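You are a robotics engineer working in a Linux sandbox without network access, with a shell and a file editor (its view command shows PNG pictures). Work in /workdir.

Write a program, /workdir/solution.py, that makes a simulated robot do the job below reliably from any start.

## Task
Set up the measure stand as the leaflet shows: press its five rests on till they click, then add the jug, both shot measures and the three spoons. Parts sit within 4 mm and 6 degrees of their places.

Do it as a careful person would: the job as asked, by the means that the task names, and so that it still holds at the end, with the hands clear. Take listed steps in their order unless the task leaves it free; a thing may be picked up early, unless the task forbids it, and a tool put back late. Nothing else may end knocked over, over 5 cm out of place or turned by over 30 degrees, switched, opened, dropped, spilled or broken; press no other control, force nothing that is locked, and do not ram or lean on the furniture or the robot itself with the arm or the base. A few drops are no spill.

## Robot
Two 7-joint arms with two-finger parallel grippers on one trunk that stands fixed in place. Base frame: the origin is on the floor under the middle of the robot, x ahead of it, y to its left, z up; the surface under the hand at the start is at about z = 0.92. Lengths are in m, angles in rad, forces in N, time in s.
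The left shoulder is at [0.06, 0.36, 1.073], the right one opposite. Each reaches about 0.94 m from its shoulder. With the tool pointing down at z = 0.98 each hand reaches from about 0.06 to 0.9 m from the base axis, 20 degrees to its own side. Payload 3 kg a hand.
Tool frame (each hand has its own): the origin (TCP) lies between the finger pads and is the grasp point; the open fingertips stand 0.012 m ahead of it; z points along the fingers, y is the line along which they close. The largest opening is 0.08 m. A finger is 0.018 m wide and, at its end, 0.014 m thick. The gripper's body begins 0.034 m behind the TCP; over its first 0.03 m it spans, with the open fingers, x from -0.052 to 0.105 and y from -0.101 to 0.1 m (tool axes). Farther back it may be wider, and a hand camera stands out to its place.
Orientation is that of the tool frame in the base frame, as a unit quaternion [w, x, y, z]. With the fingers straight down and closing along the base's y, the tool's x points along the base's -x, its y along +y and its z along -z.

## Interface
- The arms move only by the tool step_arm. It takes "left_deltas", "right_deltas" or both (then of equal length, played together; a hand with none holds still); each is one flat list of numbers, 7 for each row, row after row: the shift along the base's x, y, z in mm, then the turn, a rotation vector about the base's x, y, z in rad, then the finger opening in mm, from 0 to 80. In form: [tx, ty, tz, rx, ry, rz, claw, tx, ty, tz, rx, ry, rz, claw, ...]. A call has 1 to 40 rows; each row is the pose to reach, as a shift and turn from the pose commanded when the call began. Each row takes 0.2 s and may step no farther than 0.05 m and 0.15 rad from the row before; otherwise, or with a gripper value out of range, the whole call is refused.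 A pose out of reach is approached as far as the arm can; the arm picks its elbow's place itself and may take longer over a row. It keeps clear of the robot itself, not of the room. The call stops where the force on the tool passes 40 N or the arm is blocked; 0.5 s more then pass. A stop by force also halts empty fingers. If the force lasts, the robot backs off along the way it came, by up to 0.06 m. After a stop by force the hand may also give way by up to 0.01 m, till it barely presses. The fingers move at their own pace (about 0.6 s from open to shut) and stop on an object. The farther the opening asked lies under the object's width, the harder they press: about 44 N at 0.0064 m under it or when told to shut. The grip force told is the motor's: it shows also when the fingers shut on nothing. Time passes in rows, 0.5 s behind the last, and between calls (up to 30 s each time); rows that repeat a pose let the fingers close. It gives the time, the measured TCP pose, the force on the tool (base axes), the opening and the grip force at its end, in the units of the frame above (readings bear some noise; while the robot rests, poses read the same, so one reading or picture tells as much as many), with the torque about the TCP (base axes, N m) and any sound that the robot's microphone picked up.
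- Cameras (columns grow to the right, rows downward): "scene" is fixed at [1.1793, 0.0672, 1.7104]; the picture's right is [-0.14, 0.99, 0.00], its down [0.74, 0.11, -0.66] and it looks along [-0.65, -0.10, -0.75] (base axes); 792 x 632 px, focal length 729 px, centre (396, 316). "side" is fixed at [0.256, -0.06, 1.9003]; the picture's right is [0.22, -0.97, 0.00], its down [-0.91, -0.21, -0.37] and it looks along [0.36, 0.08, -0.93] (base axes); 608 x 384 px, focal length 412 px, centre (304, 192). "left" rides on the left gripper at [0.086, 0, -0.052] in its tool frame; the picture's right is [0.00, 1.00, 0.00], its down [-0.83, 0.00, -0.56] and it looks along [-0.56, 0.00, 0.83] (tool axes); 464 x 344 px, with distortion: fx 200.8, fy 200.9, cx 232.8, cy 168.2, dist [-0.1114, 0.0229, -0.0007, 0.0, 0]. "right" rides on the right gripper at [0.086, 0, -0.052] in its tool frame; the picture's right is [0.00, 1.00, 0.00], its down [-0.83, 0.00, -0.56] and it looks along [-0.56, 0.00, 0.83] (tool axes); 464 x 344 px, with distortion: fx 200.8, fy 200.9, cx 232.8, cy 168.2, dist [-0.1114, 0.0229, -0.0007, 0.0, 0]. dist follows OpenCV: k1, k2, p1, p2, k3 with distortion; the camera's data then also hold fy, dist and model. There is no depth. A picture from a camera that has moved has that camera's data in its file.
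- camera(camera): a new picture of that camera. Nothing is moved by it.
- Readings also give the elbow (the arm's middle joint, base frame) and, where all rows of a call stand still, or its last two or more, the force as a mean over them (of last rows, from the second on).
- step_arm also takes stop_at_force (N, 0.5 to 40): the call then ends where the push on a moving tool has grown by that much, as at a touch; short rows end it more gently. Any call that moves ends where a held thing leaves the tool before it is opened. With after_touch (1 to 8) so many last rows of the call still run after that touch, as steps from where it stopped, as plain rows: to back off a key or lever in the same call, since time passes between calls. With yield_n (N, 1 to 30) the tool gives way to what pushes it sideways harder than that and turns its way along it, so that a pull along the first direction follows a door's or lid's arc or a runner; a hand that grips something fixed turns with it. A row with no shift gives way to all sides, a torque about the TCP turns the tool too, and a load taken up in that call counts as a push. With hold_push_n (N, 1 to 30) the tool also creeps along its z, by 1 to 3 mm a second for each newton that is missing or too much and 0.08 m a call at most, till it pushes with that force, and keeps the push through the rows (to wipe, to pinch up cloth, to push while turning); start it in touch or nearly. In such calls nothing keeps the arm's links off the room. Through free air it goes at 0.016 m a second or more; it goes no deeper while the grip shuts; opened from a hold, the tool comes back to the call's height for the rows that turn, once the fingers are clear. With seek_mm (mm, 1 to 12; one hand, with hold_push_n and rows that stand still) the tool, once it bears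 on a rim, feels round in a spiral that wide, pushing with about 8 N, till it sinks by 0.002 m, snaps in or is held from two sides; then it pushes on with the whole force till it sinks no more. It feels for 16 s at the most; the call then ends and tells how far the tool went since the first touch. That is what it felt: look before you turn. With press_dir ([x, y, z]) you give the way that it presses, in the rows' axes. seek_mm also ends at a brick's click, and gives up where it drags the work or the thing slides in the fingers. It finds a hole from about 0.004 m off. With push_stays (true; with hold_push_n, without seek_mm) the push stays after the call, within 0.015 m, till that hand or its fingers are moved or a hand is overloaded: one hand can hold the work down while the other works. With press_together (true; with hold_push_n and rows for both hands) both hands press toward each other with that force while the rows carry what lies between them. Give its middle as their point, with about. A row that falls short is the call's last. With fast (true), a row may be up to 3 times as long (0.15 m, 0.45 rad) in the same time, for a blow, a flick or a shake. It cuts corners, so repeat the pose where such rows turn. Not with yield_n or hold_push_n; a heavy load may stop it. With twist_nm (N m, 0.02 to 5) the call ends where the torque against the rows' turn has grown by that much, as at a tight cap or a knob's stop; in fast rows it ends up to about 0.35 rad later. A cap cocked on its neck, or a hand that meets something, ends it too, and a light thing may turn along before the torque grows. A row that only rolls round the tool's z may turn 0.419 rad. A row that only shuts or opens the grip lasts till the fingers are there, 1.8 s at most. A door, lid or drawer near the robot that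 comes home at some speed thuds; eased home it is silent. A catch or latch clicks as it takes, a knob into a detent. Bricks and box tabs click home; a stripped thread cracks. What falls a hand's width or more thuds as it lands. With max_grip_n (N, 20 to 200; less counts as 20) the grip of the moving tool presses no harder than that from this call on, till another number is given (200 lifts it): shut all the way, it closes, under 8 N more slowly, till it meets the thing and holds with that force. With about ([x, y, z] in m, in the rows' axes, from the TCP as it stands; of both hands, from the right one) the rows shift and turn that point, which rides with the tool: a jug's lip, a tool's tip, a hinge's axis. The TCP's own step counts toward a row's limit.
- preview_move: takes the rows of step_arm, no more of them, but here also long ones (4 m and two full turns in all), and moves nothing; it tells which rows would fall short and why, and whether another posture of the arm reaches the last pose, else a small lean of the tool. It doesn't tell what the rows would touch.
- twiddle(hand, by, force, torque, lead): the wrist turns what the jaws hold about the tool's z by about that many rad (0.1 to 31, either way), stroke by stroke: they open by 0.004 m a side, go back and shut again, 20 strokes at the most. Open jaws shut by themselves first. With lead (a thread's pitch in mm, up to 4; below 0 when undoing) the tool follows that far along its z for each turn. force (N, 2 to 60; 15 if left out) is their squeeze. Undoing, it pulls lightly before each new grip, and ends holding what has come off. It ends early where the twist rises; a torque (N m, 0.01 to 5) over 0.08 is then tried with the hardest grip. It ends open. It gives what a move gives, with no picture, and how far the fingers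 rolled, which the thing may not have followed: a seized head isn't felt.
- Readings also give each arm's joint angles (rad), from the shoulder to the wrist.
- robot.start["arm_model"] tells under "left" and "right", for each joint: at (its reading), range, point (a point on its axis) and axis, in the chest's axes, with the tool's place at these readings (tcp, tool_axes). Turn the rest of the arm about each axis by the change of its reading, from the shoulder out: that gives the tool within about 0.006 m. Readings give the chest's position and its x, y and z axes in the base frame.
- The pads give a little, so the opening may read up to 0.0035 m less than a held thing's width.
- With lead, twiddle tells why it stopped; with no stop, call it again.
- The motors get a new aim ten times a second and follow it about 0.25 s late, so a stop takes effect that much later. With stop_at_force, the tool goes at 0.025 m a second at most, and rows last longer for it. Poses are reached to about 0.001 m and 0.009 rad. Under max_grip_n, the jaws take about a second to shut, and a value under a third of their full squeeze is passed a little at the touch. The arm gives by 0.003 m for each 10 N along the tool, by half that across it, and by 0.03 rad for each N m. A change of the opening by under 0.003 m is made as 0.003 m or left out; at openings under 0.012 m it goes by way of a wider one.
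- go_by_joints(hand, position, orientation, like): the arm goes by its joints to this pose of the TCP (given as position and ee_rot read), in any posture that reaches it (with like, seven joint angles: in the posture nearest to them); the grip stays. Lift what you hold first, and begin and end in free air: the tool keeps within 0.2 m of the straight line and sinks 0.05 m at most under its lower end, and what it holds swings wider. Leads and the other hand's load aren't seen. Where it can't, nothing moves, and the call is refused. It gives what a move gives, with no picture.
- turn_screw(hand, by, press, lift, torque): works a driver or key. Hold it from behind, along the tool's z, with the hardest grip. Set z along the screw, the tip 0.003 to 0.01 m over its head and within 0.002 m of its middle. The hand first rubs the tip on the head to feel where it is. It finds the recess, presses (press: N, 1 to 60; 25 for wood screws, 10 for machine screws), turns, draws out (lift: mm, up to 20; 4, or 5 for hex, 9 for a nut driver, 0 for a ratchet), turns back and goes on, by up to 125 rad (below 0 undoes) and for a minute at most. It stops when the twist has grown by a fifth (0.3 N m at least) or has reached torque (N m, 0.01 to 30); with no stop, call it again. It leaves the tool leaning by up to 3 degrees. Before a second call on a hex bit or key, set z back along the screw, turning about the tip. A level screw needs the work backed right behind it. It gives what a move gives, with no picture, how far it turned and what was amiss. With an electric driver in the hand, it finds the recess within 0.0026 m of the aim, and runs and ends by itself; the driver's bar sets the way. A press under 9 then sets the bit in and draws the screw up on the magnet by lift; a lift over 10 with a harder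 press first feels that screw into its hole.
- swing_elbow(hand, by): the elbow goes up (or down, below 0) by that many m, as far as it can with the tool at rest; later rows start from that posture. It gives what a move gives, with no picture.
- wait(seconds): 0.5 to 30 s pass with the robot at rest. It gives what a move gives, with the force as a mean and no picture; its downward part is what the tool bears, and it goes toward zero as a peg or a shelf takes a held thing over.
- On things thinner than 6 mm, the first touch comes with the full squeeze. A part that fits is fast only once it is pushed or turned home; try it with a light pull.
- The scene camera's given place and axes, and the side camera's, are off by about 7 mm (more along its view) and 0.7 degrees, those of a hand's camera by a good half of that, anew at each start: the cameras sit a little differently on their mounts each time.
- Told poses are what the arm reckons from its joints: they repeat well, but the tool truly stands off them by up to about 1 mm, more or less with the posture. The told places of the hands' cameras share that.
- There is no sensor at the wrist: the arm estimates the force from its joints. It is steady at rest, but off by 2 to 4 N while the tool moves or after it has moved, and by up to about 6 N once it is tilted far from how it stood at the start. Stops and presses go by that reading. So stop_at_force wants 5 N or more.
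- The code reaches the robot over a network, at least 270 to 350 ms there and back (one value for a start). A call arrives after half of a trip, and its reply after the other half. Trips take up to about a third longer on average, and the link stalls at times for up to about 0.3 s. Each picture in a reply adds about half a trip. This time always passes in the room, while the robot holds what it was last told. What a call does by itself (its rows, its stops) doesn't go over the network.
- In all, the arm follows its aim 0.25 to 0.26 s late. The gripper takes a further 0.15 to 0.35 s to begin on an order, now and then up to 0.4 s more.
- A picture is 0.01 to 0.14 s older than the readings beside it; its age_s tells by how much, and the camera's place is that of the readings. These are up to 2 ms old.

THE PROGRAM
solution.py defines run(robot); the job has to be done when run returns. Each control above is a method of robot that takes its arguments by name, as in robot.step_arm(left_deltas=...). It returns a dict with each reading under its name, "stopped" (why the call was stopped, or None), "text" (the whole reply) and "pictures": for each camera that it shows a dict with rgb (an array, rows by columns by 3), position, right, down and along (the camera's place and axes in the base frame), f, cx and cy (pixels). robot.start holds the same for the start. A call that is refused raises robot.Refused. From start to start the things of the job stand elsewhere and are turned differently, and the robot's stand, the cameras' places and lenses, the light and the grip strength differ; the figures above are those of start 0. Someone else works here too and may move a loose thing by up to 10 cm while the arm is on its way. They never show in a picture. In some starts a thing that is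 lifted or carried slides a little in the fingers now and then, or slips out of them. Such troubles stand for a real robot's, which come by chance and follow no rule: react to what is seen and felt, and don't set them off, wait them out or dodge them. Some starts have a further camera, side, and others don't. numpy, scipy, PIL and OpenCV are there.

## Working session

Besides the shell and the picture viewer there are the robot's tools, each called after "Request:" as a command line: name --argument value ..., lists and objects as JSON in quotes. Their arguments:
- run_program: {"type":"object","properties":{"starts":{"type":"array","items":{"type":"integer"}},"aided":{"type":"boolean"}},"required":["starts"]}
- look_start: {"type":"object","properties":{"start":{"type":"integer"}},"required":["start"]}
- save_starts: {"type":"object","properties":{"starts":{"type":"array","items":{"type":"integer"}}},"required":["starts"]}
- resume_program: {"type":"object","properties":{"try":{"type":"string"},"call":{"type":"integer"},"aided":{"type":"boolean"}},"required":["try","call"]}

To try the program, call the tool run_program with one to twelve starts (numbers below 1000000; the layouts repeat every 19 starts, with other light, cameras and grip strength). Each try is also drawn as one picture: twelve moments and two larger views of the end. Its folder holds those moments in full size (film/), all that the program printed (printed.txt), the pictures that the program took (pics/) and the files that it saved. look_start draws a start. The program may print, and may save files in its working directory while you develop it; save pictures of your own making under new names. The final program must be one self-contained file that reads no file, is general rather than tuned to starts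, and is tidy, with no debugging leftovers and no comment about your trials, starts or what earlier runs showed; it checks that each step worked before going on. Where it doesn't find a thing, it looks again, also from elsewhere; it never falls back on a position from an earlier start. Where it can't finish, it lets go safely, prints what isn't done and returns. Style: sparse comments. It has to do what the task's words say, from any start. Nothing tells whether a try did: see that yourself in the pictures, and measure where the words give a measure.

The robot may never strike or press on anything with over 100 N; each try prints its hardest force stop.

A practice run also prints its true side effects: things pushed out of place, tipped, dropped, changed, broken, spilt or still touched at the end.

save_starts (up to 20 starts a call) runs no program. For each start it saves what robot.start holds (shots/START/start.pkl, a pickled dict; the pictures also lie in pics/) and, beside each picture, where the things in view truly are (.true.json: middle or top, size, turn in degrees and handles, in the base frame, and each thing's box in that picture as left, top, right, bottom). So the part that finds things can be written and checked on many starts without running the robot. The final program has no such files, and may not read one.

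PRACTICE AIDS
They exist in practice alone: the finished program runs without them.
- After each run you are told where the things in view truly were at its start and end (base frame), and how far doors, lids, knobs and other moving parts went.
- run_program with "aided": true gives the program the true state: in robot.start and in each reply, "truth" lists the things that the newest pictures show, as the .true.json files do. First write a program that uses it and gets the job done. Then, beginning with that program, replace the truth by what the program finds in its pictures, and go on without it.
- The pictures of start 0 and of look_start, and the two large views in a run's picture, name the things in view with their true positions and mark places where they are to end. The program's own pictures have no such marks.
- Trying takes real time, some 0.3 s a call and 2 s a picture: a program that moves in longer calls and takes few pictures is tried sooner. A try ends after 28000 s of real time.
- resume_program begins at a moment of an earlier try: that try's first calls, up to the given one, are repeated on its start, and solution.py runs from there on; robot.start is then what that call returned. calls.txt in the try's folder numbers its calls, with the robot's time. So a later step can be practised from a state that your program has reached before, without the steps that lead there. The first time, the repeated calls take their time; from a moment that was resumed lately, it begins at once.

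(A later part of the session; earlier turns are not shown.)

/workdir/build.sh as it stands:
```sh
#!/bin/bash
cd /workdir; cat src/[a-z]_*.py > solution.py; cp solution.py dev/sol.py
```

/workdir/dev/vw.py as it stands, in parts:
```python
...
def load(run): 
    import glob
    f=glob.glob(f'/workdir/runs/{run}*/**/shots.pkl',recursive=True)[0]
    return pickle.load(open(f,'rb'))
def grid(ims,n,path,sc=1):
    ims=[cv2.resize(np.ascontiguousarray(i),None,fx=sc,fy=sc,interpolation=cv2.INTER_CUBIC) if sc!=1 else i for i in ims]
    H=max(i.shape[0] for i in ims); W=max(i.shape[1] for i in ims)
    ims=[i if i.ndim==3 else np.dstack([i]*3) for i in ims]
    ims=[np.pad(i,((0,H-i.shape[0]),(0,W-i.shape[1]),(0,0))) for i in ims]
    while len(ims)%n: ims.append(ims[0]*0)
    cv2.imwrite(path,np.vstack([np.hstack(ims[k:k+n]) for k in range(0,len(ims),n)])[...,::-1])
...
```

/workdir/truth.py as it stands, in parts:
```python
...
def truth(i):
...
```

```bash
cd /workdir && cat src/c_vision.py src/d_find.py
```

```text
# ---------------------------------------------------------------- pictures

FOCAL, MIDDLE, SIZE = 200.0, np.array([260.0, 182.0]), (520, 364)


class View:
    """A hand camera's picture, undistorted and white-balanced."""

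    def __init__(self, picture, hand, tool, gap, mounts):
        self.hand, self.tool, self.gap, self.mounts = hand, tool, gap, mounts
        axes = np.c_[picture["right"], picture["down"], picture["along"]]
        self.told = shift(picture["position"])
        self.told[:3, :3] = Rotation.from_matrix(axes).as_matrix()
        lens = np.array([[picture["f"], 0, picture["cx"]],
                         [0, picture.get("fy", picture["f"]), picture["cy"]], [0, 0, 1]])
        ideal = np.array([[FOCAL, 0, MIDDLE[0]], [0, FOCAL, MIDDLE[1]], [0, 0, 1]])
        u, v = cv2.initUndistortRectifyMap(lens, np.array(picture.get("dist", [0.0] * 5), float),
                                           None, ideal, SIZE, cv2.CV_32F)
        rgb = np.ascontiguousarray(picture["rgb"], np.float32)
        rgb = cv2.remap(rgb, u, v, cv2.INTER_CUBIC, borderMode=cv2.BORDER_REPLICATE)
        rows, columns = picture["rgb"].shape[:2]
        self.framed = (u > 2) & (u < columns - 3) & (v > 2) & (v < rows - 3)
        self.framed[[0, -1]] = self.framed[:, [0, -1]] = False
        self.framed[int(MIDDLE[1] + 0.72 * FOCAL):] = False
        self.mask_fingers()
        self.rgb = np.clip(rgb, 0, 255) / self._white(rgb)

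    def mask_fingers(self):
        self.clear = self.framed & ~self.cover([apply(self.tool, s) for s in finger_solids(self.gap)], 3)
        self.cache = {}

    def _white(self, rgb):
        pixels = rgb[::3, ::3][self.clear[::3, ::3]]
        pale = pixels[pixels.min(1) >= np.percentile(pixels.min(1), 70)]
        return np.maximum(np.median(pale, 0), 30).astype(np.float32)

    @property
    def pose(self):
        return self.told @ self.mounts[self.hand]

    def project(self, points):
        seen = apply(inv(self.pose), points)
        return FOCAL * seen[..., :2] / np.maximum(seen[..., 2:], 0.005) + MIDDLE

    def cover(self, solids, grow=0):
        mask = np.zeros(SIZE[::-1], np.uint8)
        for solid in solids:
            hull = cv2.convexHull(np.clip(self.project(solid), -4000, 4000).astype(np.float32))
            cv2.fillConvexPoly(mask, np.round(hull * 8).astype(np.int32), 1, shift=3)
        if grow:
            mask = cv2.dilate(mask, np.ones((2 * grow + 1, 2 * grow + 1), np.uint8))
        return mask > 0

    def tone(self, colour):
        """How well each pixel has this colour, from 0 to 1."""
        if colour not in self.cache:
            r, g, b = cv2.GaussianBlur(self.rgb, (0, 0), 0.7).transpose(2, 0, 1)
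            self.cache[colour] = COLOURS[colour](r, g, b).astype(np.float32)
        return self.cache[colour]

    def slope(self, colour):
        """A tone's gradient; with no colour, the edges of any kind as doubled-angle vectors."""
        if ("slope", colour) not in self.cache:
            image = cv2.GaussianBlur(self.tone(colour) if colour else self.rgb, (0, 0), 1.2 if colour else 0.6)
            gx, gy = (cv2.Sobel(image, -1, *d, scale=0.125) for d in ((1, 0), (0, 1)))
            if colour:
                field = np.dstack([gx, gy]) * 3.5
            else:
                field = np.dstack([(gx * gx - gy * gy).mean(2), (2 * gx * gy).mean(2)])
                field /= np.linalg.norm(field, axis=2, keepdims=True) + 0.025 ** 2
                field = cv2.GaussianBlur(field, (0, 0), 0.7)
            self.cache["slope", colour] = field * self.clear[..., None]
        return self.cache["slope", colour]


def ramp(value, zero, one):
    return np.clip((value - zero) / (one - zero), 0, 1)


COLOURS = {
    "dark": lambda r, g, b: 3 * (1 - r),
    "black": lambda r, g, b: ramp(g, 0.55, 0.38) * ramp((r + 0.05) / (b + 0.05), 1.4, 1.2),
    "brass": lambda r, g, b: ramp((b + 0.03) / (g + 0.03), 0.6, 0.42) * ramp(r - b, 0.1, 0.25),
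    "walnut": lambda r, g, b: ramp((r + 0.02) / (g + 0.02), 1.12, 1.25) * ramp(g, 0.65, 0.5),
    "beech": lambda r, g, b: ramp((r + 0.02) / (b + 0.02), 1.3, 1.5) * ramp(g, 0.35, 0.5),
    "blue": lambda r, g, b: ramp((b + 0.03) / (r + 0.03), 1.1, 1.25) * ramp(r, 0.65, 0.5),
}


def pick(image, uv):
    """The pixels nearest to these places."""
    u = np.clip((uv[..., 0] + 0.5).astype(np.int32), 0, SIZE[0] - 1)
    v = np.clip((uv[..., 1] + 0.5).astype(np.int32), 0, SIZE[1] - 1)
    return image[v, u]


def sample(image, uv):
    uv = uv.astype(np.float32)
    return cv2.remap(image, uv[..., 0], uv[..., 1], cv2.INTER_LINEAR)


class Contour:
    """Where a shape's edges should be in a view: points, pixels and outward normals."""

    def __init__(self, shape, pose, view, spacing=3.0, hidden=None):
        camera = view.pose
        relative = inv(camera) @ pose
        points, tangents, signs = shape.edges(relative, spacing / FOCAL)
        seen, tangents = apply(relative, points), tangents @ relative[:3, :3].T
        depth = np.maximum(seen[:, 2:], 0.005)
        flat = seen[:, :2] / depth
        along = unit(tangents[:, :2] - flat * tangents[:, 2:])
        normal = np.c_[along[:, 1], -along[:, 0]]
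        uv = FOCAL * flat + MIDDLE
        keep = pick(view.clear, uv) & (seen[:, 2] > 0.02)
        if hidden is not None:
            keep &= ~pick(hidden, uv)
        self.uv, self.normal, self.signs, self.seen, self.points = uv, normal, signs, seen, apply(camera, seen)
        self.pull_seen = FOCAL * np.c_[normal, -(normal * flat).sum(1)] / depth
        self.pull = self.pull_seen @ camera[:3, :3].T
        self.keep(keep)

    def keep(self, which):
        for name, values in list(vars(self).items()):
            setattr(self, name, values[which])

    def search(self, view, reach, colour=None):
        """How far out along each normal the picture's edge lies (px), and how clear it is."""
        steps = np.arange(-reach - 1.5, reach + 1.6, 0.5)
        line = self.uv[:, None] + steps[:, None] * self.normal[:, None]
        side = self.normal[:, None, ::-1] * [1, -1]
        image = view.tone(colour) if colour else view.rgb
        profile = sum(sample(image, line + k * side) for k in (-1, 0, 1)) / 3
        change = profile[:, :-2] - profile[:, 2:]
        edge = change * self.signs[:, None] * 0.3 if colour else np.sqrt((change ** 2).mean(2))
        edge = np.maximum(edge, 0) * pick(view.clear, line[:, 1:-1])
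        before, peak, after = edge[:, :-2], edge[:, 1:-1], edge[:, 2:]
        strength = peak / (peak + 0.04) * (peak > before) * (peak >= after) * (peak > 0.012)
        best = np.argmax(strength * np.exp(-0.7 * (steps[2:-2] / reach) ** 2), 1)
        at = np.arange(len(best)), best
        bend = np.minimum(before[at] - 2 * peak[at] + after[at], -1e-6)
        return steps[2:-2][best] + np.clip(0.25 * (before[at] - after[at]) / bend, -0.3, 0.3), strength[at]


def spread(turns, shifts):
    return np.r_[np.broadcast_to(turns, 3) * DEG, np.broadcast_to(shifts, 3) * MM]


def fit(shape, pose, views, slack, reaches=(4, 3, 2, 2, 1.5), colour=None, calibrate=False, prior=None):
    """Moves a pose till the shape's edges lie on the pictures' edges.

    slack is how far it may stray from the prior; with calibrate the cameras' mounts are fitted too.
    """
    prior = pose if prior is None else prior
    hands = sorted({v.hand for v in views}) if calibrate else []
    for reach in reaches:
        stiffness = np.r_[slack, np.tile(spread(0.5, 5), len(hands))] ** -2.0
        strayed = np.concatenate([offset(prior, pose)] + [offset(np.eye(4), views[0].mounts[h]) for h in hands])
        normal, pull = np.diag(stiffness), -stiffness * strayed
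        for view in views:
            contour = Contour(shape, pose, view)
            if len(contour.uv) < 4:
                continue
            gap, strength = contour.search(view, reach, colour)
            weight = strength ** 2 / (1 + (gap / (0.45 * reach)) ** 2) ** 2
            rows = np.zeros((len(gap), len(stiffness)))
            rows[:, :6] = np.c_[np.cross(contour.points - pose[:3, 3], contour.pull), contour.pull]
            if calibrate:
                at = 6 + 6 * hands.index(view.hand)
                rows[:, at:at + 6] = -np.c_[np.cross(contour.seen, contour.pull_seen), contour.pull_seen]
            normal += (rows.T * weight) @ rows
            pull += (rows.T * weight) @ gap
        step = np.linalg.solve(normal, pull)
        pose = nudge(pose, step[:6])
        for i, hand in enumerate(hands):
            mounts = views[0].mounts
            mounts[hand] = mounts[hand] @ nudge(np.eye(4), step[6 + 6 * i:12 + 6 * i])
    return pose


# ---------------------------------------------------------------- searching

TABLE = 0.92
AREA = np.array([[0.15, -0.75], [1.05, 0.85]])


def grid_points(step, height):
    xs, ys = (np.arange(low, high, step) for low, high in AREA.T)
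    return np.dstack([*np.meshgrid(xs, ys, indexing="ij"), np.full((len(xs), len(ys)), height)])


def from_above(view, image, points):
    """A view's image laid out on a plane, and how much it counts there."""
    uv = view.project(points)
    down = unit(view.pose[:3, 3] - points)[..., 2]
    ahead = (points - view.pose[:3, 3]) @ view.pose[:3, 2] > 0.03
    return sample(image, uv), (pick(view.clear, uv) * ahead * ramp(down, 0.5, 0.75)).astype(np.float32)


def peaks(score, points, window, least, count):
    top = (score >= cv2.dilate(score, np.ones((window, window), np.uint8))) & (score > least)
    found = []
    for point in points[top][np.argsort(-score[top])]:
        if all(np.linalg.norm(point - other) > 0.012 for other in found):
            found.append(point)
        if len(found) == count:
            break
    return found


def colour_map(views, colour, points):
    layers = [from_above(v, v.tone(colour), points) for v in views]
    return sum(tone * weight for tone, weight in layers) / (sum(weight for _, weight in layers) + 0.2)


def sweep(shape, poses, views, radius, step):
    """Slides each pose over the table; gives (score, pose) at its best place, best first."""
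    ticks = np.arange(-radius, radius + 1e-9, step)
    slides = np.array([(x, y, 0) for x in ticks for y in ticks if np.hypot(x, y) <= radius * 1.1])
    ranked = []
    for pose in poses:
        total, count = np.zeros(len(slides)), 0
        for view in views:
            contour = Contour(shape, pose, view, 4.0)
            if shape.colour:
                contour.keep(contour.signs != 0)
            if len(contour.uv) < 4:
                continue
            seen = (contour.seen[None] + (slides @ view.pose[:3, :3])[:, None]).astype(np.float32)
            uv = FOCAL * seen[..., :2] / np.maximum(seen[..., 2:], 0.005) + MIDDLE.astype(np.float32)
            field, (nx, ny) = pick(view.slope(shape.colour), uv), contour.normal.T
            if shape.colour:
                value = np.clip(-(field[..., 0] * nx + field[..., 1] * ny) * contour.signs, -1, 0.8)
            else:
                value = field[..., 0] * (nx * nx - ny * ny) + field[..., 1] * 2 * nx * ny
            total += value.sum(1)
            count += len(nx)
        best = np.argmax(total)
        ranked.append((total[best] / (count + 10), shift(slides[best]) @ pose))
    return sorted(ranked, key=lambda item: -item[0])


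def agreement(shape, pose, views, hidden=None):
    """The share of a shape's edges that the pictures show, less where its colour is missing."""
    found = count = 0
    for view in views:
        contour = Contour(shape, pose, view, hidden=hidden and hidden(view))
        if shape.colour:
            contour.keep(contour.signs != 0)
        if len(contour.uv) < 4:
            continue
        gap, strength = contour.search(view, 1.5)
        value = ramp(strength, 0.25, 0.55) * np.exp(-(gap / 1.2) ** 2)
        if shape.colour in ("black", "brass"):
            inside = view.cover([apply(pose, s) for s in shape.solids]) & view.clear
            beside = pick(view.tone(shape.colour), contour.uv + 2.5 * contour.normal)
            value *= (1 - 0.6 * beside) * ramp(view.tone(shape.colour)[inside].sum() / (inside.sum() + 1), 0.1, 0.6)
        found, count = found + value.sum(), count + len(value)
    return found / (count + 10)


def find_slab(shape, colour, views):
    """A long board lying on the table, roughly crosswise."""
    points = grid_points(0.005, TABLE + 0.01)
    size = np.ptp(shape.solids[0], axis=0)
    score = cv2.blur(colour_map(views, colour, points), (int(size[1] / 0.005), int(size[0] / 0.005)))
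    outline, best = Shape(shape.solids, colour=colour), (0, None)
    for seed in peaks(score, points, 15, 0.25, 3):
        poses = [shift(*seed[:2], TABLE) @ turn(Z * yaw * DEG) for yaw in range(-40, 41, 2)]
        best = max(best, sweep(outline, poses, views, 0.04, 0.004)[0], key=lambda item: item[0])
    if best[0] < 0.2:
        return None
    return fit(outline, best[1], views, spread((0.05, 0.05, 3), (8, 8, 0.5)), (8, 6, 4, 3), colour)
```

```bash
cd /workdir && cat src/e_arm.py dev/dbg.py dev/exp.sh dev/dv.py dev/vw.py truth.py; cat /tmp/e2.py
```

```text
# ---------------------------------------------------------------- arms

DOWN = np.diag([-1.0, 1, -1, 1])


def tool_pose(position, yaw=0.0, pitch=0.0, roll=0.0):
    """Fingers down; a positive pitch swings them toward the camera's side."""
    return shift(position) @ turn(Z * yaw) @ turn(X * roll) @ turn(Y * pitch) @ DOWN


class Arm:
    def __init__(self, rig, hand):
        self.rig, self.hand = rig, hand
        self.side = 1 if hand == "left" else -1
        self.opening = 0.08
        model, start = rig.robot.start["arm_model"][hand], rig.robot.start
        self.chest = shift(np.array(start["chest position"]))
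        self.chest[:3, :3] = np.array(start["chest axes"]).T
        self.rest, self.limits = np.array(model["at"]), np.array(model["range"])
        self.points, self.axes = np.array(model["point"]), unit(np.array(model["axis"]))
        self.rest_tool = shift(np.array(model["tcp"]))
        self.rest_tool[:3, :3] = Rotation.from_matrix(np.array(model["tool_axes"]).T).as_matrix()
        self.shoulder = apply(self.chest, self.points[0])

    def reading(self, name):
        return np.array(self.rig.reply[f"{self.hand}_{name}"], float)

    @property
    def pose(self):
        pose = shift(self.reading("position"))
        pose[:3, :3] = Rotation.from_quat(np.roll(self.reading("ee_rot"), -1)).as_matrix()
        return pose

    @property
    def gap(self):
        return float(self.reading("finger_gap"))

    def forward(self, joints):
        """The tool's pose, and each joint's place and axis."""
        link, points, axes = self.chest, [], []
        for point, axis, angle in zip(self.points, self.axes, joints - self.rest):
            points.append(apply(link, point))
            axes.append(link[:3, :3] @ axis)
            link = link @ turn(axis * angle, point)
        return link @ self.rest_tool, np.array(points), np.array(axes)

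    def wind(self, pose):
        """The pose's yaw, counted within the wrist's range, and its lean."""
        reach = pose[:3, 3] - self.shoulder
        middle = np.arctan2(reach[1], reach[0]) - self.side * np.pi / 4
        yaw = middle + wrap(yaw_of(pose @ DOWN) - middle)
        return yaw, Rotation.from_matrix((turn(-Z * yaw) @ pose @ DOWN)[:3, :3]).as_rotvec()

    def between(self, a, b, speed=0.045, spin=0.14):
        """Poses from a to b that never wind the wrist past its ends."""
        (yaw_a, lean_a), (yaw_b, lean_b) = self.wind(a), self.wind(b)
        if abs(wrap(yaw_b - yaw_a)) < 0.3:
            yaw_b = yaw_a + wrap(yaw_b - yaw_a)
        n = int(max(distance(a, b)[0] / speed, (abs(yaw_b - yaw_a) + np.linalg.norm(lean_b - lean_a)) / spin)) + 1
        return [shift(a[:3, 3] + k * (b - a)[:3, 3]) @ turn(Z * (yaw_a + k * (yaw_b - yaw_a)))
                @ turn(lean_a + k * (lean_b - lean_a)) @ DOWN for k in np.arange(1, n + 1) / n]

    def send(self, poses, **options):
        """Plays poses as rows; returns the reply."""
        for i in range(0, len(poses), 40):
            here, rows = self.pose, []
            for pose in poses[i:i + 40]:
                step = offset(here, pose)
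                rows += [*(step[3:] / MM), *step[:3], self.opening / MM]
            reply = self.rig.call("step_arm", **{f"{self.hand}_deltas": [float(x) for x in rows]}, **options)
            if reply["stopped"]:
                break
        return reply

    def move(self, *waypoints, speed=0.045, **options):
        path = [self.pose]
        for waypoint in waypoints:
            path += self.between(path[-1], waypoint, speed)
        return self.send(path[1:], **options)

    def settle(self, target):
        """Takes out what the arm lags behind its aim."""
        for _ in range(3):
            gone, turned = distance(self.pose, target)
            if gone < 0.45 * MM and turned < 0.006 or gone > 0.01:
                return
            self.send([target])

    def set_fingers(self, opening, **options):
        self.opening = float(np.clip(opening, 0, 0.08))
        return self.send([self.pose] * 2, **options)


class Rig:
    """The robot, with its latest reply."""

    def __init__(self, robot):
        self.robot, self.reply = robot, robot.start
        self.arms = {hand: Arm(self, hand) for hand in HANDS}
        self.mounts = {hand: np.eye(4) for hand in HANDS}

    def call(self, name, **arguments):
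        try:
            self.reply = getattr(self.robot, name)(**arguments)
        except self.robot.Refused as refusal:
            raise Trouble(f"{name} was refused: {refusal}")
        return self.reply

    def look(self, hand):
        arm = self.arms[hand]
        picture = self.robot.camera(camera=hand)["pictures"][hand]
        return View(picture, hand, arm.pose, arm.gap, self.mounts)



import pickle as _pk, time as _time
_SHOTS=[]
_vi=View.__init__
def _vinit(self,picture,hand,tool,gap,mounts):
    _vi(self,picture,hand,tool,gap,mounts); self.idx=len(_SHOTS)
    _SHOTS.append(dict(picture,hand=hand,tcp=tool[:3,3].copy(),R=tool[:3,:3].copy(),gap=gap,mounts={k:v.copy() for k,v in mounts.items()}))
View.__init__=_vinit
def _save(): _pk.dump(_SHOTS,open('shots.pkl','wb'))
def ps(T): return '%s yaw %.1f tilt %.1f'%(np.round(T[:3,3]*1000,1),yaw_of(T)/DEG,tilt_of(T)/DEG)
def say(tag,arm):
    r=arm.rig.reply
    extra=[l for l in r['text'].split('\n') if not l.startswith(('left_','right_','chest','time','left joints','right joints'))]
    print(tag,ps(arm.pose@DOWN),'F',r[arm.hand+'_force'],'gap',arm.gap,'gf',r[arm.hand+'_grasp_force'],'|',r['stopped'],extra,[k for k in r if not k.startswith(('left','right','chest')) and k not in('time','text','stopped','pictures','truth')])
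def tr(robot,name,cams=('scene','side')):
    out=[]
    for c in cams:
        try: out=[t for t in robot.camera(camera=c)['truth'] if t['name']==name]
        except robot.Refused: pass
        if out: break
    print('  truth',name,[(t['centre'],t['yaw'],t['tilt']) for t in out]); return out
#!/bin/bash
cd /workdir; ./build.sh; cat dev/dbg.py $1 >> solution.py
import sys; sys.path.insert(0,'/workdir/dev')
from sol import *
from vw import load, grid
def mkviews(S,mounts=None):
    mounts=mounts or {'left':np.eye(4),'right':np.eye(4)}
    V=[]
    for s in S:
        T=np.eye(4); T[:3,:3]=s['R']; T[:3,3]=s['tcp']
        V.append(View(s,s['hand'],T,s.get('gap',0.08),mounts))
    return V
def show(view,items,sc=3,crop=True,pad=12,gam=1.0,size=None,base=None):
    im=(np.clip((view.rgb if base is None else np.dstack([base]*3))*0.85,0,1)**gam*255).astype('uint8').copy()
    im[~view.clear]=(im[~view.clear]*0.7+np.array([0,0,70])).astype('uint8')
    C=[Contour(s,p,view) for s,p in items]
    uv=np.vstack([c.uv for c in C]) if C else np.zeros((0,2))
    x0,y0,x1,y1=0,0,*SIZE
    if crop and len(uv):
        x0,y0=np.maximum(uv.min(0).astype(int)-pad,0); x1,y1=np.minimum(uv.max(0).astype(int)+pad,SIZE)
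    if size: sc=min(size[0]/(x1-x0),size[1]/(y1-y0))
    im=cv2.resize(im[y0:y1,x0:x1],None,fx=sc,fy=sc,interpolation=cv2.INTER_CUBIC)
    for p in uv: cv2.circle(im,tuple(np.round(((p-[x0,y0]+0.5)*sc-0.5)*8).astype(int)),8,(255,0,255),-1,cv2.LINE_AA,3)
    return im
def fitshape(make,p0,obs,free=None,iters=6,calib=False,reaches=(3,3,2,2,1.5,1.5),pw=0.02,colour=None):
    """obs: list of [pose,views,slack]; shape params by finite differences on nearest contour"""
    from scipy.spatial import cKDTree
    p=dict(p0); keys=free or list(p); priors=[o[0] for o in obs]
    for reach in reaches:
        sh=make(**p); alt=[make(**{**p,k:p[k]+0.2}) for k in keys]
        n=len(keys); N=n+6*len(obs)+12; A=np.zeros((N,N)); b=np.zeros(N)
        A[:n,:n]+=np.eye(n)*pw; b[:n]-=pw*np.array([p[k]-p0[k] for k in keys])
        mounts=obs[0][1][0].mounts
        for j,h in enumerate(HANDS):
            a=n+6*len(obs)+6*j; st=spread(.5,5)**-2.0*(1 if calib else 1e9)
            A[a:a+6,a:a+6]+=np.diag(st); b[a:a+6]-=st*offset(np.eye(4),mounts[h])*calib
        res=[]
        for i,(pose,views,slack) in enumerate(obs):
            a=n+6*i; A[a:a+6,a:a+6]+=np.diag(slack**-2.0); b[a:a+6]-=slack**-2.0*offset(priors[i],pose)
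            for v in views:
                c=Contour(sh,pose,v,2.0)
                if len(c.uv)<4: continue
                g,s=c.search(v,reach,colour); w=s**2/(1+(g/(0.45*reach))**2)**2
                J=np.zeros((len(g),N))
                for k,al in enumerate(alt):
                    c2=Contour(al,pose,v,0.5)
                    d,ix=cKDTree(np.c_[c2.points*2000,c2.normal*3]).query(np.c_[c.points*2000,c.normal*3])
                    J[:,k]=((c2.uv[ix]-c.uv)*c.normal).sum(1)/0.2*(d<2)
                J[:,a:a+6]=np.c_[np.cross(c.points-pose[:3,3],c.pull),c.pull]
                m=n+6*len(obs)+6*HANDS.index(v.hand)
                J[:,m:m+6]=-np.c_[np.cross(c.seen,c.pull_seen),c.pull_seen]
                A+=(J.T*w)@J; b+=(J.T*w)@g; res.append((np.sum(w*g*g),np.sum(w),len(w)))
        st=np.linalg.solve(A,b)
        for k,key in enumerate(keys): p[key]+=st[k]
        for i,o in enumerate(obs): o[0]=nudge(o[0],st[n+6*i:n+6*i+6])
        if calib:
            for j,h in enumerate(HANDS):
                a=n+6*len(obs)+6*j; mounts[h]=mounts[h]@nudge(np.eye(4),st[a:a+6])
    r=np.sum(res,0); print('rms',np.sqrt(r[0]/r[1]).round(3),'w',(r[1]/r[2]).round(2),{k:round(float(p[k]),2) for k in keys})
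    return p
def ps(T): return '%s yaw %.1f tilt %.1f'%(np.round(T[:3,3]*1000,1),yaw_of(T)/DEG,tilt_of(T)/DEG)
def pm(m): return {h:(np.round(offset(np.eye(4),m[h])[:3]/DEG,2).tolist(),np.round(m[h][:3,3]*1000,2).tolist()) for h in m}
def raw(run,idx,n=4,sc=1,crop=None):
    S=load(run); ims=[S[i]['rgb'] if crop is None else S[i]['rgb'][crop[1]:crop[3],crop[0]:crop[2]] for i in idx]
    grid(ims,n,'/workdir/v/a.png',sc)
import pickle,cv2,numpy as np
def load(run): 
    import glob
    f=glob.glob(f'/workdir/runs/{run}*/**/shots.pkl',recursive=True)[0]
    return pickle.load(open(f,'rb'))
def grid(ims,n,path,sc=1):
    ims=[cv2.resize(np.ascontiguousarray(i),None,fx=sc,fy=sc,interpolation=cv2.INTER_CUBIC) if sc!=1 else i for i in ims]
    H=max(i.shape[0] for i in ims); W=max(i.shape[1] for i in ims)
    ims=[i if i.ndim==3 else np.dstack([i]*3) for i in ims]
    ims=[np.pad(i,((0,H-i.shape[0]),(0,W-i.shape[1]),(0,0))) for i in ims]
    while len(ims)%n: ims.append(ims[0]*0)
    cv2.imwrite(path,np.vstack([np.hstack(ims[k:k+n]) for k in range(0,len(ims),n)])[...,::-1])
def proj(p,P):
    Q=np.asarray(P,float)-p['position']; z=Q@p['along']; x=Q@p['right']/z; y=Q@p['down']/z
    if 'dist' in p:
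        k1,k2,p1,p2,k3=p['dist']; r=x*x+y*y; g=1+k1*r+k2*r*r+k3*r**3
        x,y=x*g+2*p1*x*y+p2*(r+2*x*x),y*g+p1*(r+2*y*y)+2*p2*x*y
    return np.stack([x*p['f']+p['cx'],y*p.get('fy',p['f'])+p['cy']],-1)
def ray(p,u,v):
    x0=(np.asarray(u,float)-p['cx'])/p['f']; y0=(np.asarray(v,float)-p['cy'])/p.get('fy',p['f']); x,y=x0,y0
    if 'dist' in p:
        k1,k2,p1,p2,k3=p['dist']
        for _ in range(30):
            r=x*x+y*y; g=1+k1*r+k2*r*r+k3*r**3
            x,y=(x0-2*p1*x*y-p2*(r+2*x*x))/g,(y0-p1*(r+2*y*y)-2*p2*x*y)/g
    d=p['along']+np.multiply.outer(x,p['right'])+np.multiply.outer(y,p['down'])
    return d/np.linalg.norm(d,axis=-1,keepdims=True)
def atz(p,u,v,z):
    d=ray(p,u,v); return p['position']+d*((z-p['position'][2])/d[...,2:3])
def rect(p,c,ex,ey,w,h,res):
    u,v=np.meshgrid((np.arange(w)-w/2)*res,(np.arange(h)-h/2)*res)
    U=proj(p,np.asarray(c)+u[...,None]*np.asarray(ex)+v[...,None]*np.asarray(ey)).astype('f')
    return cv2.remap(np.ascontiguousarray(p['rgb']),U[...,0],U[...,1],cv2.INTER_CUBIC)
import json,glob
def truth(i):
    T=[]
    for c in ['scene','side','left','right']:
        try: d=json.load(open(f'/workdir/shots/{i}/pics/000_{c}.true.json'))
        except FileNotFoundError: continue
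        for t in d['things']:
            if not any(t['name']==u['name'] and t['centre']==u['centre'] for u in T): T.append(t)
    return T
def calibrate(rig,hand):
    a=rig.arms[hand]; s=a.side
    a.move(tool_pose([0.55,0.08*s,1.18],0,0.1)); V=[rig.look(hand)]
    S=find_slab(STAND,'walnut',V); print('stand',ps(S))
    c=apply(S,[-0.07,0.03*s,0.15])
    for d,yaw,pitch,roll in (((0,0,0),-1.3,0,0),((0,0,0),0,0,0),((0,0,0),1.3,0,0),((0.04,0.07*s,-0.04),0,-0.35,0),((0.04,-0.05*s,-0.03),0,0,0.3*-s)):
        a.move(tool_pose(c+d,yaw,pitch,roll)); V.append(rig.look(hand))
    sl=spread((0.05,0.05,3),(10,10,0.7)); pr=S.copy(); pr[2,3]=TABLE
    S=fit(Shape(STAND.solids),S,V,sl,(14,10,8,6,4,3),'dark',True,pr)
    S=fit(STAND,S,V,sl,(4,3,2,2,1.5,1.5),'dark',True,pr)
    print(hand,ps(S),np.round(offset(np.eye(4),rig.mounts[hand])*1000,1),[round(agreement(STAND,S,[v]),2) for v in V])
    return S
def run(robot):
    rig=Rig(robot); a=rig.arms['right']; l=rig.arms['left']
    t0=_time.time()
    a.move(tool_pose([0.35,-0.55,1.22])); S=calibrate(rig,'left'); l.move(tool_pose([0.35,0.55,1.22])); S=calibrate(rig,'right')
    print(_time.time()-t0)
    site=np.array([S[0,3]-0.31,-0.2,TABLE])
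    a.opening=0.03
    def probe(yaw,pitch,roll,h0,side=0):
        g=tool_pose(site+[0,side,h0],yaw,pitch,roll)
        up=a.pose.copy(); up[2,3]=TABLE+0.12
        g2=g.copy(); g2[2,3]=TABLE+0.12
        a.move(up,g2); a.move(g); e=distance(a.pose,g)
        a.move(shift(0,0,-0.045)@g,speed=0.004,stop_at_force=6)
        print('probe',yaw,pitch/DEG,roll/DEG,'h',round((a.pose[2,3]-TABLE)*1000,1),np.round(e,3),bool(rig.reply['stopped']),a.reading('force'),a.reading('joint angles'))
    probe(0,0,0,0.03)
    for p,h in ((-20,0.03),(-27,0.035),(-35,0.05)): probe(1.57,p*DEG,0,h)
    for p,h in ((40,0.03),(50,0.035),(60,0.045),(70,0.06)): probe(1.57,p*DEG,0,h)
    for p,h in ((25,0.035),(35,0.05),(-35,0.05)): probe(0,0,p*DEG,h)
    a.move(tool_pose([0.45,-0.08,1.05]))
    cam=tool_pose([0.53,0.07,1.0],0,0.3,-1.2)
    l.move(tool_pose([0.53,0.2,1.1]),tool_pose([0.42,0.13,1.06],-np.pi/2,-0.95)); rig.look('left')
    a.move(tool_pose([0.45,-0.12,1.05],np.pi/2)); rig.look('left')
    _save()
```

```bash
cd /workdir && ls runs runs/006*; cat runs/006*/printed.txt; tail -30 runs/006*/calls.txt | cut -c1-200; python3 -c "
from truth import truth
import json
for t in truth(0): print(json.dumps(t))
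"
```

```text
runs:
002_start0
003_start13
004_start1
005_start0
006_start4

runs/006_start4:
calls.txt
film
film.png
pics
printed.txt
shots.pkl
solution.py
stand [742.1 -55.7 919.7] yaw 0.1 tilt 0.0
left [735.9 -49.1 919.7] yaw -0.0 tilt 0.0 [ 5.5  9.6  0.   1.6  0.2 -0.5] [np.float64(0.7), np.float64(0.77), np.float64(0.73), np.float64(0.77), np.float64(0.65), np.float64(0.72)]
stand [736.9 -38.7 919.8] yaw -0.2 tilt 0.0
right [735.6 -47.4 919.4] yaw 0.2 tilt 0.0 [-4.  -3.5 -1.7 -4.2 -0.1 -4.7] [np.float64(0.81), np.float64(0.8), np.float64(0.79), np.float64(0.82), np.float64(0.72), np.float64(0.78)]
38.46471858024597
probe 0 0.0 0.0 h 12.8 [0.001 0.006] True [ 1.3 -1.1  1.6] [-0.021 -0.223  0.456  2.704  0.164  0.649  0.295]
probe 1.57 -20.0 0.0 h 14.9 [0.001 0.009] True [ 1.6 -2.3  3.7] [ 0.553 -0.241 -0.208  2.766  0.55   0.552 -1.679]
probe 1.57 -27.0 0.0 h 15.3 [0.001 0.009] True [2.4 0.2 2.3] [ 0.628 -0.241 -0.316  2.763  0.733  0.579 -1.876]
probe 1.57 -35.0 0.0 h 15.4 [0.001 0.005] True [1.8 0.7 1.1] [ 0.693 -0.239 -0.424  2.758  0.906  0.63  -2.061]
probe 1.57 40.0 0.0 h 16.0 [0.    0.011] True [ 1.5 -1.3  0.4] [ 0.309  0.023  0.332  2.435 -0.586  1.216 -0.571]
probe 1.57 50.0 0.0 h 15.5 [0.001 0.012] True [ 0.6 -2.5  1.3] [ 0.326  0.122  0.372  2.356 -0.672  1.393 -0.483]
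probe 1.57 59.99999999999999 0.0 h 23.0 [0.001 0.004] True [ 1.1 -3.3  1. ] [ 0.356  0.209  0.396  2.281 -0.742  1.58  -0.426]
probe 1.57 70.0 0.0 h 34.0 [0.001 0.005] True [ 1.  -2.9 -0.5] [ 0.394  0.3    0.403  2.204 -0.794  1.772 -0.384]
probe 0 0.0 25.0 h 23.8 [0.002 0.006] True [ 1.1 -0.8  3.1] [ 0.169 -0.257  0.161  2.749  0.791  0.656 -0.318]
probe 0 0.0 35.0 h 27.4 [0.001 0.003] True [2.3 0.5 1.9] [ 0.22  -0.244  0.04   2.742  0.988  0.74  -0.525]
probe 0 0.0 -35.0 h 27.2 [0.    0.006] True [ 0.9 -2.2  1.2] [-0.148 -0.066  0.757  2.475 -0.494  1.134  0.899]
35 68.3 s step_arm
36 70.2 s step_arm
37 71.4 s step_arm
38 74.5 s step_arm
39 78.0 s step_arm
40 79.4 s step_arm
41 81.4 s step_arm
42 83.3 s step_arm
43 84.5 s step_arm
44 86.8 s step_arm
45 88.7 s step_arm
46 89.9 s step_arm
47 92.3 s step_arm
48 94.2 s step_arm
49 95.5 s step_arm
50 98.1 s step_arm
51 103.6 s step_arm
52 104.8 s step_arm
53 106.7 s step_arm
54 108.5 s step_arm
55 109.8 s step_arm
56 112.2 s step_arm
57 115.4 s step_arm
58 116.7 s step_arm
59 119.2 s step_arm
60 121.0 s step_arm
61 127.7 s step_arm
62 128.1 s camera
63 131.5 s step_arm
64 131.8 s camera
{"name": "walnut measure stand", "centre": [0.736, -0.148, 0.931], "size": [0.33, 0.135, 0.022], "yaw": -90.0, "tilt": 0, "foot_top_z": [0.92, 0.942], "box": [126, 376, 411, 504]}
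{"name": "measuring jug", "centre": [0.591, 0.293, 0.974], "size": [0.149, 0.099, 0.108], "yaw": 142.0, "tilt": 0, "foot_top_z": [0.92, 1.028], "box": [597, 293, 699, 403]}
{"name": "double shot measure", "centre": [0.568, -0.073, 0.958], "size": [0.037, 0.037, 0.076], "yaw": -113.0, "tilt": 0, "foot_top_z": [0.92, 0.996], "box": [339, 296, 369, 353]}
{"name": "single shot measure", "centre": [0.815, 0.148, 0.933], "size": [0.037, 0.037, 0.026], "yaw": 16.0, "tilt": 0, "foot_top_z": [0.92, 0.946], "box": [492, 504, 527, 536]}
{"name": "measuring tablespoon", "centre": [0.7, 0.096, 0.925], "size": [0.111, 0.039, 0.021], "yaw": -81.0, "tilt": 12, "foot_top_z": [0.903, 0.946], "box": [429, 415, 515, 446]}
{"name": "measuring teaspoon", "centre": [0.592, 0.125, 0.923], "size": [0.099, 0.027, 0.015], "yaw": -103.0, "tilt": 9, "foot_top_z": [0.908, 0.938], "box": [464, 350, 535, 387]}
{"name": "bar spoon", "centre": [0.624, -0.171, 0.932], "size": [0.274, 0.028, 0.026], "yaw": -90.0, "tilt": 0, "foot_top_z": [0.918, 0.946], "box": [179, 345, 379, 382]}
{"name": "brass fork rest", "centre": [0.566, -0.15, 0.947], "size": [0.017, 0.021, 0.038], "yaw": -93.0, "tilt": 0, "foot_top_z": [0.928, 0.966], "box": [294, 308, 308, 337]}
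{"name": "brass fork rest", "centre": [0.564, -0.195, 0.947], "size": [0.017, 0.021, 0.038], "yaw": -93.0, "tilt": 0, "foot_top_z": [0.928, 0.966], "box": [263, 304, 277, 332]}
{"name": "large spoon cup", "centre": [0.561, -0.25, 0.937], "size": [0.043, 0.043, 0.018], "yaw": -93.0, "tilt": 0, "foot_top_z": [0.928, 0.946], "box": [216, 302, 249, 333]}
{"name": "small spoon cup", "centre": [0.558, -0.31, 0.939], "size": [0.033, 0.033, 0.021], "yaw": -93.0, "tilt": 0, "foot_top_z": [0.928, 0.949], "box": [178, 298, 205, 325]}
{"name": "notched handle rest", "centre": [0.584, -0.377, 0.935], "size": [0.014, 0.084, 0.034], "yaw": -3.0, "tilt": 90, "foot_top_z": [0.92, 0.949], "box": [116, 292, 164, 351]}
{"name": "narrow parts board", "centre": [0.56, -0.285, 0.926], "size": [0.31, 0.05, 0.012], "yaw": -93.0, "tilt": 0, "foot_top_z": [0.92, 0.932], "box": [101, 291, 320, 350]}
{"name": "ice tongs", "centre": [0.608, -0.565, 0.931], "size": [0.184, 0.031, 0.022], "yaw": -87.0, "tilt": 0, "foot_top_z": [0.92, 0.942], "handles": [[0.599, -0.552, 0.931]], "box": [0, 313, 76, 330]}
{"name": "cocktail strainer", "centre": [0.744, -0.439, 0.927], "size": [0.166, 0.11, 0.015], "yaw": -82.0, "tilt": 0, "foot_top_z": [0.919, 0.934], "box": [0, 377, 115, 443]}
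{"name": "shaker lid", "centre": [0.935, -0.465, 1.07], "size": [0.093, 0.091, 0.056], "yaw": -90.0, "tilt": 0, "foot_top_z": [1.042, 1.098]}
```

View /workdir/start0/pics/000_scene.png

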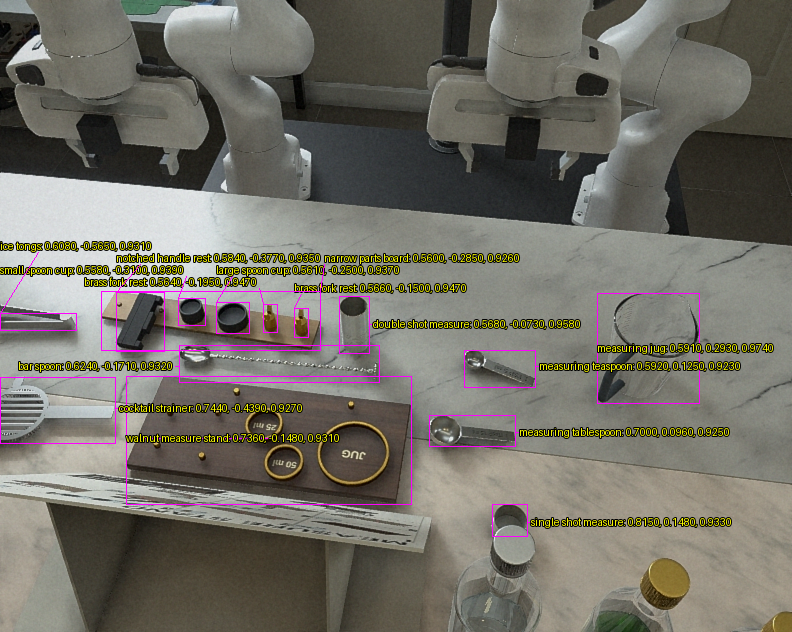

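```bash
cd /workdir && python3 -c "
from truth import truth
import numpy as np
short={'walnut measure stand':'S','measuring jug':'jug','double shot measure':'dbl','single shot measure':'sgl','measuring tablespoon':'tb','measuring teaspoon':'ts','bar spoon':'bar','brass fork rest':'F','large spoon cup':'LC','small spoon cup':'SC','notched handle rest':'HR','narrow parts board':'B'}
for i in range(19):
    T=truth(i); S=[t for t in T if t['name'].startswith('walnut')][0]['centre']
    print(i,S[:2])
    for grp in (('F','LC','SC','HR','B'),('jug','dbl','sgl','tb','ts','bar')):
        print('    ',' '.join('%s(%d,%d,%d y%d t%d)'%(short[t['name']],(t['centre'][0]-S[0])*1000,(t['centre'][1]-S[1])*1000,(t['centre'][2]-.92)*1000,t['yaw'],t['tilt']) for t in T if short.get(t['name']) in grp))
"
```

```text
0 [0.736, -0.148]
     F(-170,-2,26 y-93 t0) F(-172,-47,26 y-93 t0) LC(-174,-102,17 y-93 t0) SC(-177,-162,18 y-93 t0) HR(-152,-229,15 y-3 t90) B(-175,-136,6 y-93 t0)
     jug(-145,440,53 y142 t0) dbl(-168,75,37 y-113 t0) sgl(78,296,13 y16 t0) tb(-36,244,5 y-81 t12) ts(-144,273,3 y-103 t9) bar(-111,-23,12 y-90 t0)
1 [0.636, 0.002]
     F(-215,27,8 y-174 t90) F(-166,-6,16 y-179 t90) LC(-192,-67,17 y-65 t0) SC(-198,-182,18 y40 t0) HR(-151,-290,13 y-82 t111) B(-174,-127,6 y-90 t0)
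     jug(-75,512,53 y148 t0) dbl(-174,90,37 y-78 t0) sgl(51,349,13 y21 t0) tb(-65,264,5 y-89 t12) ts(-151,220,3 y-114 t9) bar(-94,-39,12 y-88 t0)
2 [0.736, 0.002]
     F(-166,54,8 y-110 t90) F(-173,-37,26 y-90 t0) LC(-173,-92,17 y-90 t0) SC(-204,-149,17 y-79 t28) HR(-158,-229,15 y26 t90) B(-173,-127,6 y-90 t0)
     jug(-86,491,53 y-26 t0) dbl(-158,122,37 y-85 t0) sgl(-27,354,13 y103 t0) tb(-62,242,5 y-93 t12) ts(-138,230,3 y-94 t9) bar(-97,-11,12 y-93 t0)
3 [0.686, -0.148]
     F(-178,-5,26 y-92 t0) F(-180,-50,26 y-92 t0) LC(-181,-105,17 y-92 t0) SC(-184,-165,18 y-92 t0) HR(-154,-262,14 y-2 t87) B(-183,-139,6 y-92 t0)
     jug(-131,439,53 y26 t0) dbl(-163,87,37 y-87 t0) sgl(123,284,13 y-145 t0) tb(13,263,5 y-63 t12) ts(-137,211,3 y-50 t9) bar(-101,-55,12 y-95 t0)
4 [0.736, -0.048]
     F(-170,-10,16 y163 t90) F(-211,-197,8 y179 t90) LC(-186,-66,17 y144 t0) SC(-173,-152,18 y-90 t0) HR(-169,-244,15 y-72 t90) B(-173,-127,6 y-90 t0)
     jug(-52,433,53 y-139 t0) dbl(-160,105,37 y-83 t0) sgl(60,257,13 y126 t0) tb(-73,266,5 y-90 t12) ts(-175,195,3 y-117 t9) bar(-99,-10,12 y-89 t0)
5 [0.636, 0.002]
     F(-174,8,26 y-90 t0) F(-138,-196,8 y-2 t90) LC(-195,-78,17 y-73 t0) SC(-174,-152,18 y-90 t0) HR(-211,-264,12 y-174 t72) B(-174,-127,6 y-90 t0)
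     jug(-87,470,53 y176 t0) dbl(-180,122,37 y-116 t0) sgl(134,311,13 y115 t0) tb(0,258,5 y-101 t12) ts(-155,258,3 y-92 t9) bar(-92,-30,12 y-89 t0)
6 [0.736, 0.052]
     F(-177,15,26 y-90 t0) F(-203,-37,16 y141 t90) LC(-177,-84,17 y-90 t0) SC(-176,-145,18 y-90 t0) HR(-176,-224,24 y0 t0) B(-176,-120,6 y-90 t0)
     jug(-147,420,53 y145 t0) dbl(-162,78,37 y-102 t0) sgl(5,418,13 y14 t0) tb(24,229,5 y-70 t12) ts(-129,268,3 y-77 t9) bar(-95,-12,12 y-95 t0)
7 [0.636, -0.148]
     F(-150,43,8 y54 t90) F(-174,-35,26 y-93 t0) LC(-176,-89,17 y-93 t0) SC(-179,-149,18 y-93 t0) HR(-163,-234,15 y-33 t90) B(-178,-124,6 y-93 t0)
     jug(-69,382,53 y-148 t0) dbl(-176,104,37 y-85 t0) sgl(125,315,13 y-20 t0) tb(-54,223,5 y-86 t12) ts(-160,201,3 y-88 t9) bar(-100,-9,12 y-93 t0)
8 [0.736, 0.052]
     F(-215,-281,8 y154 t90) F(-173,-37,26 y-90 t0) LC(-173,-92,17 y-90 t0) SC(-173,-152,18 y-90 t0) HR(-145,-224,14 y0 t85) B(-173,-127,6 y-90 t0)
     jug(25,389,53 y-47 t0) dbl(-167,81,37 y-95 t0) sgl(-171,365,13 y15 t0) tb(-52,224,5 y-86 t12) ts(-128,276,3 y-92 t9) bar(-96,-19,12 y-93 t0)
9 [0.636, -0.148]
     F(-202,34,16 y-159 t90) F(-184,-16,26 y-90 t0) LC(-184,-71,17 y-90 t0) SC(-184,-131,18 y-90 t0) HR(-183,-211,24 y0 t0) B(-184,-106,6 y-90 t0)
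     jug(77,426,53 y64 t0) dbl(-162,90,37 y-104 t0) sgl(-161,372,13 y90 t0) tb(-21,251,5 y-63 t12) ts(-121,246,3 y-75 t9) bar(-107,12,12 y-89 t0)
10 [0.636, -0.098]
     F(-160,17,16 y-136 t90) F(-174,-37,26 y-90 t0) LC(-174,-92,17 y-90 t0) SC(-174,-175,18 y-76 t0) HR(-147,-269,15 y0 t83)
     jug(-25,503,53 y-141 t0) dbl(-172,80,37 y-105 t0) sgl(98,257,13 y86 t0) tb(6,282,5 y-57 t12) ts(-134,241,3 y-80 t9) bar(-101,-59,12 y-92 t0)
11 [0.736, -0.098]
     F(-205,-204,8 y135 t90) F(-206,-27,8 y-170 t90) LC(-170,-94,17 y-90 t0) SC(-169,-154,18 y-90 t0) HR(-169,-234,24 y0 t0) B(-170,-129,6 y-90 t0)
     jug(24,524,53 y-18 t0) dbl(-170,102,37 y-101 t0) sgl(98,349,13 y31 t0) tb(22,227,5 y-74 t12) ts(-59,275,3 y-95 t9) bar(-100,3,12 y-95 t0)
12 [0.686, -0.048]
     F(-177,5,26 y-92 t0) F(-151,-264,8 y-11 t90) LC(-181,-93,17 y-92 t0) SC(-183,-153,18 y-92 t0) HR(-185,-233,24 y-2 t0) B(-182,-128,6 y-92 t0)
     jug(-18,397,53 y113 t0) dbl(-170,72,37 y-93 t0) sgl(25,256,13 y-167 t0) tb(-39,225,5 y-87 t12) ts(-170,210,3 y-47 t9) bar(-102,-27,12 y-89 t0)
13 [0.686, -0.048]
     F(-166,45,8 y-32 t90) F(-162,-43,16 y46 t90) LC(-180,-95,17 y-91 t0) SC(-180,-155,18 y-91 t0) HR(-181,-236,24 y-1 t0) B(-180,-131,6 y-91 t0)
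     jug(-149,412,53 y-33 t0) dbl(-175,106,37 y-72 t0) sgl(55,322,13 y56 t0) tb(-63,226,5 y-81 t12) ts(-186,235,3 y-73 t9) bar(-90,-13,12 y-92 t0)
14 [0.636, 0.052]
     F(-126,46,8 y-151 t90) F(-232,87,8 y0 t90) LC(-140,-192,15 y-19 t17) SC(-206,-196,16 y99 t25) HR(-177,-297,11 y-88 t75) B(-174,-127,6 y-90 t0)
     jug(-110,501,53 y35 t0) dbl(-167,97,37 y-77 t0) sgl(136,261,13 y-88 t0) tb(27,281,5 y-50 t12) ts(-114,267,3 y-114 t9) bar(-95,-12,12 y-95 t0)
15 [0.686, -0.098]
     F(-174,8,26 y-90 t0) F(-174,-37,26 y-90 t0) LC(-188,-230,17 y-79 t0) SC(-174,-152,18 y-90 t0) HR(-205,-285,13 y-151 t69) B(-174,-127,6 y-90 t0)
     jug(65,388,53 y3 t0) dbl(-181,115,37 y-119 t0) sgl(21,268,13 y-127 t0) tb(-41,235,5 y-91 t12) ts(-104,263,3 y-85 t9) bar(-93,-24,12 y-93 t0)
16 [0.686, 0.002]
     F(-174,8,26 y-90 t0) F(-174,-37,26 y-90 t0) LC(-174,-92,17 y-90 t0) SC(-174,-152,18 y-90 t0) HR(-207,-217,14 y180 t84) B(-174,-127,6 y-90 t0)
     jug(-17,466,53 y34 t0) dbl(-179,89,37 y-93 t0) sgl(63,330,13 y-162 t0) tb(-16,278,5 y-69 t12) ts(-119,211,3 y-69 t9) bar(-107,-4,12 y-88 t0)
17 [0.636, -0.098]
     F(-157,40,8 y61 t90) F(-196,-19,16 y-122 t90) LC(-176,-95,17 y-90 t0) SC(-177,-155,18 y-90 t0) HR(-153,-224,15 y55 t90)
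     jug(-158,455,53 y47 t0) dbl(-179,99,37 y-93 t0) sgl(34,309,13 y-176 t0) tb(-33,239,5 y-85 t12) ts(-189,229,3 y-68 t9) bar(-95,-12,12 y-95 t0)
18 [0.686, 0.052]
     F(-170,33,26 y-92 t0) F(-172,-11,26 y-92 t0) LC(-174,-67,17 y-92 t0) SC(-177,-126,18 y-92 t0) HR(-202,-187,15 y-178 t90) B(-176,-102,6 y-92 t0)
     jug(-37,461,53 y177 t0) dbl(-179,118,37 y-80 t0) sgl(77,306,13 y118 t0) tb(-52,245,5 y-95 t12) ts(-134,271,3 y-101 t9) bar(-92,-23,12 y-91 t0)
```

```bash
cd /workdir && ls runs/002*/ runs/002*/pics runs/006*/film; python3 - <<'E'
import cv2
im=cv2.imread('runs/006_start4/film.png'); print(im.shape)
E
```

```text
runs/002_start0/:
calls.txt
film
film.png
pics
printed.txt
shots.pkl
solution.py

runs/002_start0/pics:
000_left.json
000_left.png
000_right.json
000_right.png
000_scene.json
000_scene.png
000_side.json
000_side.png
004_right.json
004_right.png
006_right.json
006_right.png
008_right.json
008_right.png
011_right.json
011_right.png
013_right.json
013_right.png
016_right.json
016_right.png
018_right.json
018_right.png
020_right.json
020_right.png
023_right.json
023_right.png
025_right.json
025_right.png
027_right.json
027_right.png

runs/006_start4/film:
00_0s.png
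01_12s.png
02_27s.png
03_34s.png
04_48s.png
05_60s.png
06_70s.png
07_83s.png
08_94s.png
09_104s.png
10_117s.png
11_132s.png
(1000, 1280, 3)
```

```bash
cd /workdir && export OMP_NUM_THREADS=1 && ./build.sh
python3 - <<'E'
import sys; sys.path.insert(0,'dev')
from dv import *
import pickle
S=load('004')
ims=[S[i]['rgb'] for i in (22,23,24)]
grid(ims,3,'v/a.png',1)
s=pickle.load(open('shots/0/start.pkl','rb'))
print(np.round(s['arm_model']['right']['range'],2)); print(np.round(s['arm_model']['right']['point'],3))
for i in (22,23,24): print(S[i]['hand'],S[i]['tcp'])
E
```

```text
[[-2.86  2.86]
 [-1.73  1.73]
 [-2.86  2.86]
 [ 0.1   3.04]
 [-2.86  2.86]
 [-0.58  3.12]
 [-3.65  2.08]]
[[ 0.06  -0.36   0.   ]
 [ 0.06  -0.36   0.   ]
 [-0.017 -0.362  0.307]
 [ 0.063 -0.358  0.327]
 [ 0.456 -0.339  0.321]
 [ 0.456 -0.339  0.321]
 [ 0.543 -0.335  0.214]]
left [0.6174 0.5131 1.085 ]
left [0.5039 0.5147 1.0844]
left [0.5396 0.4615 1.0862]
```

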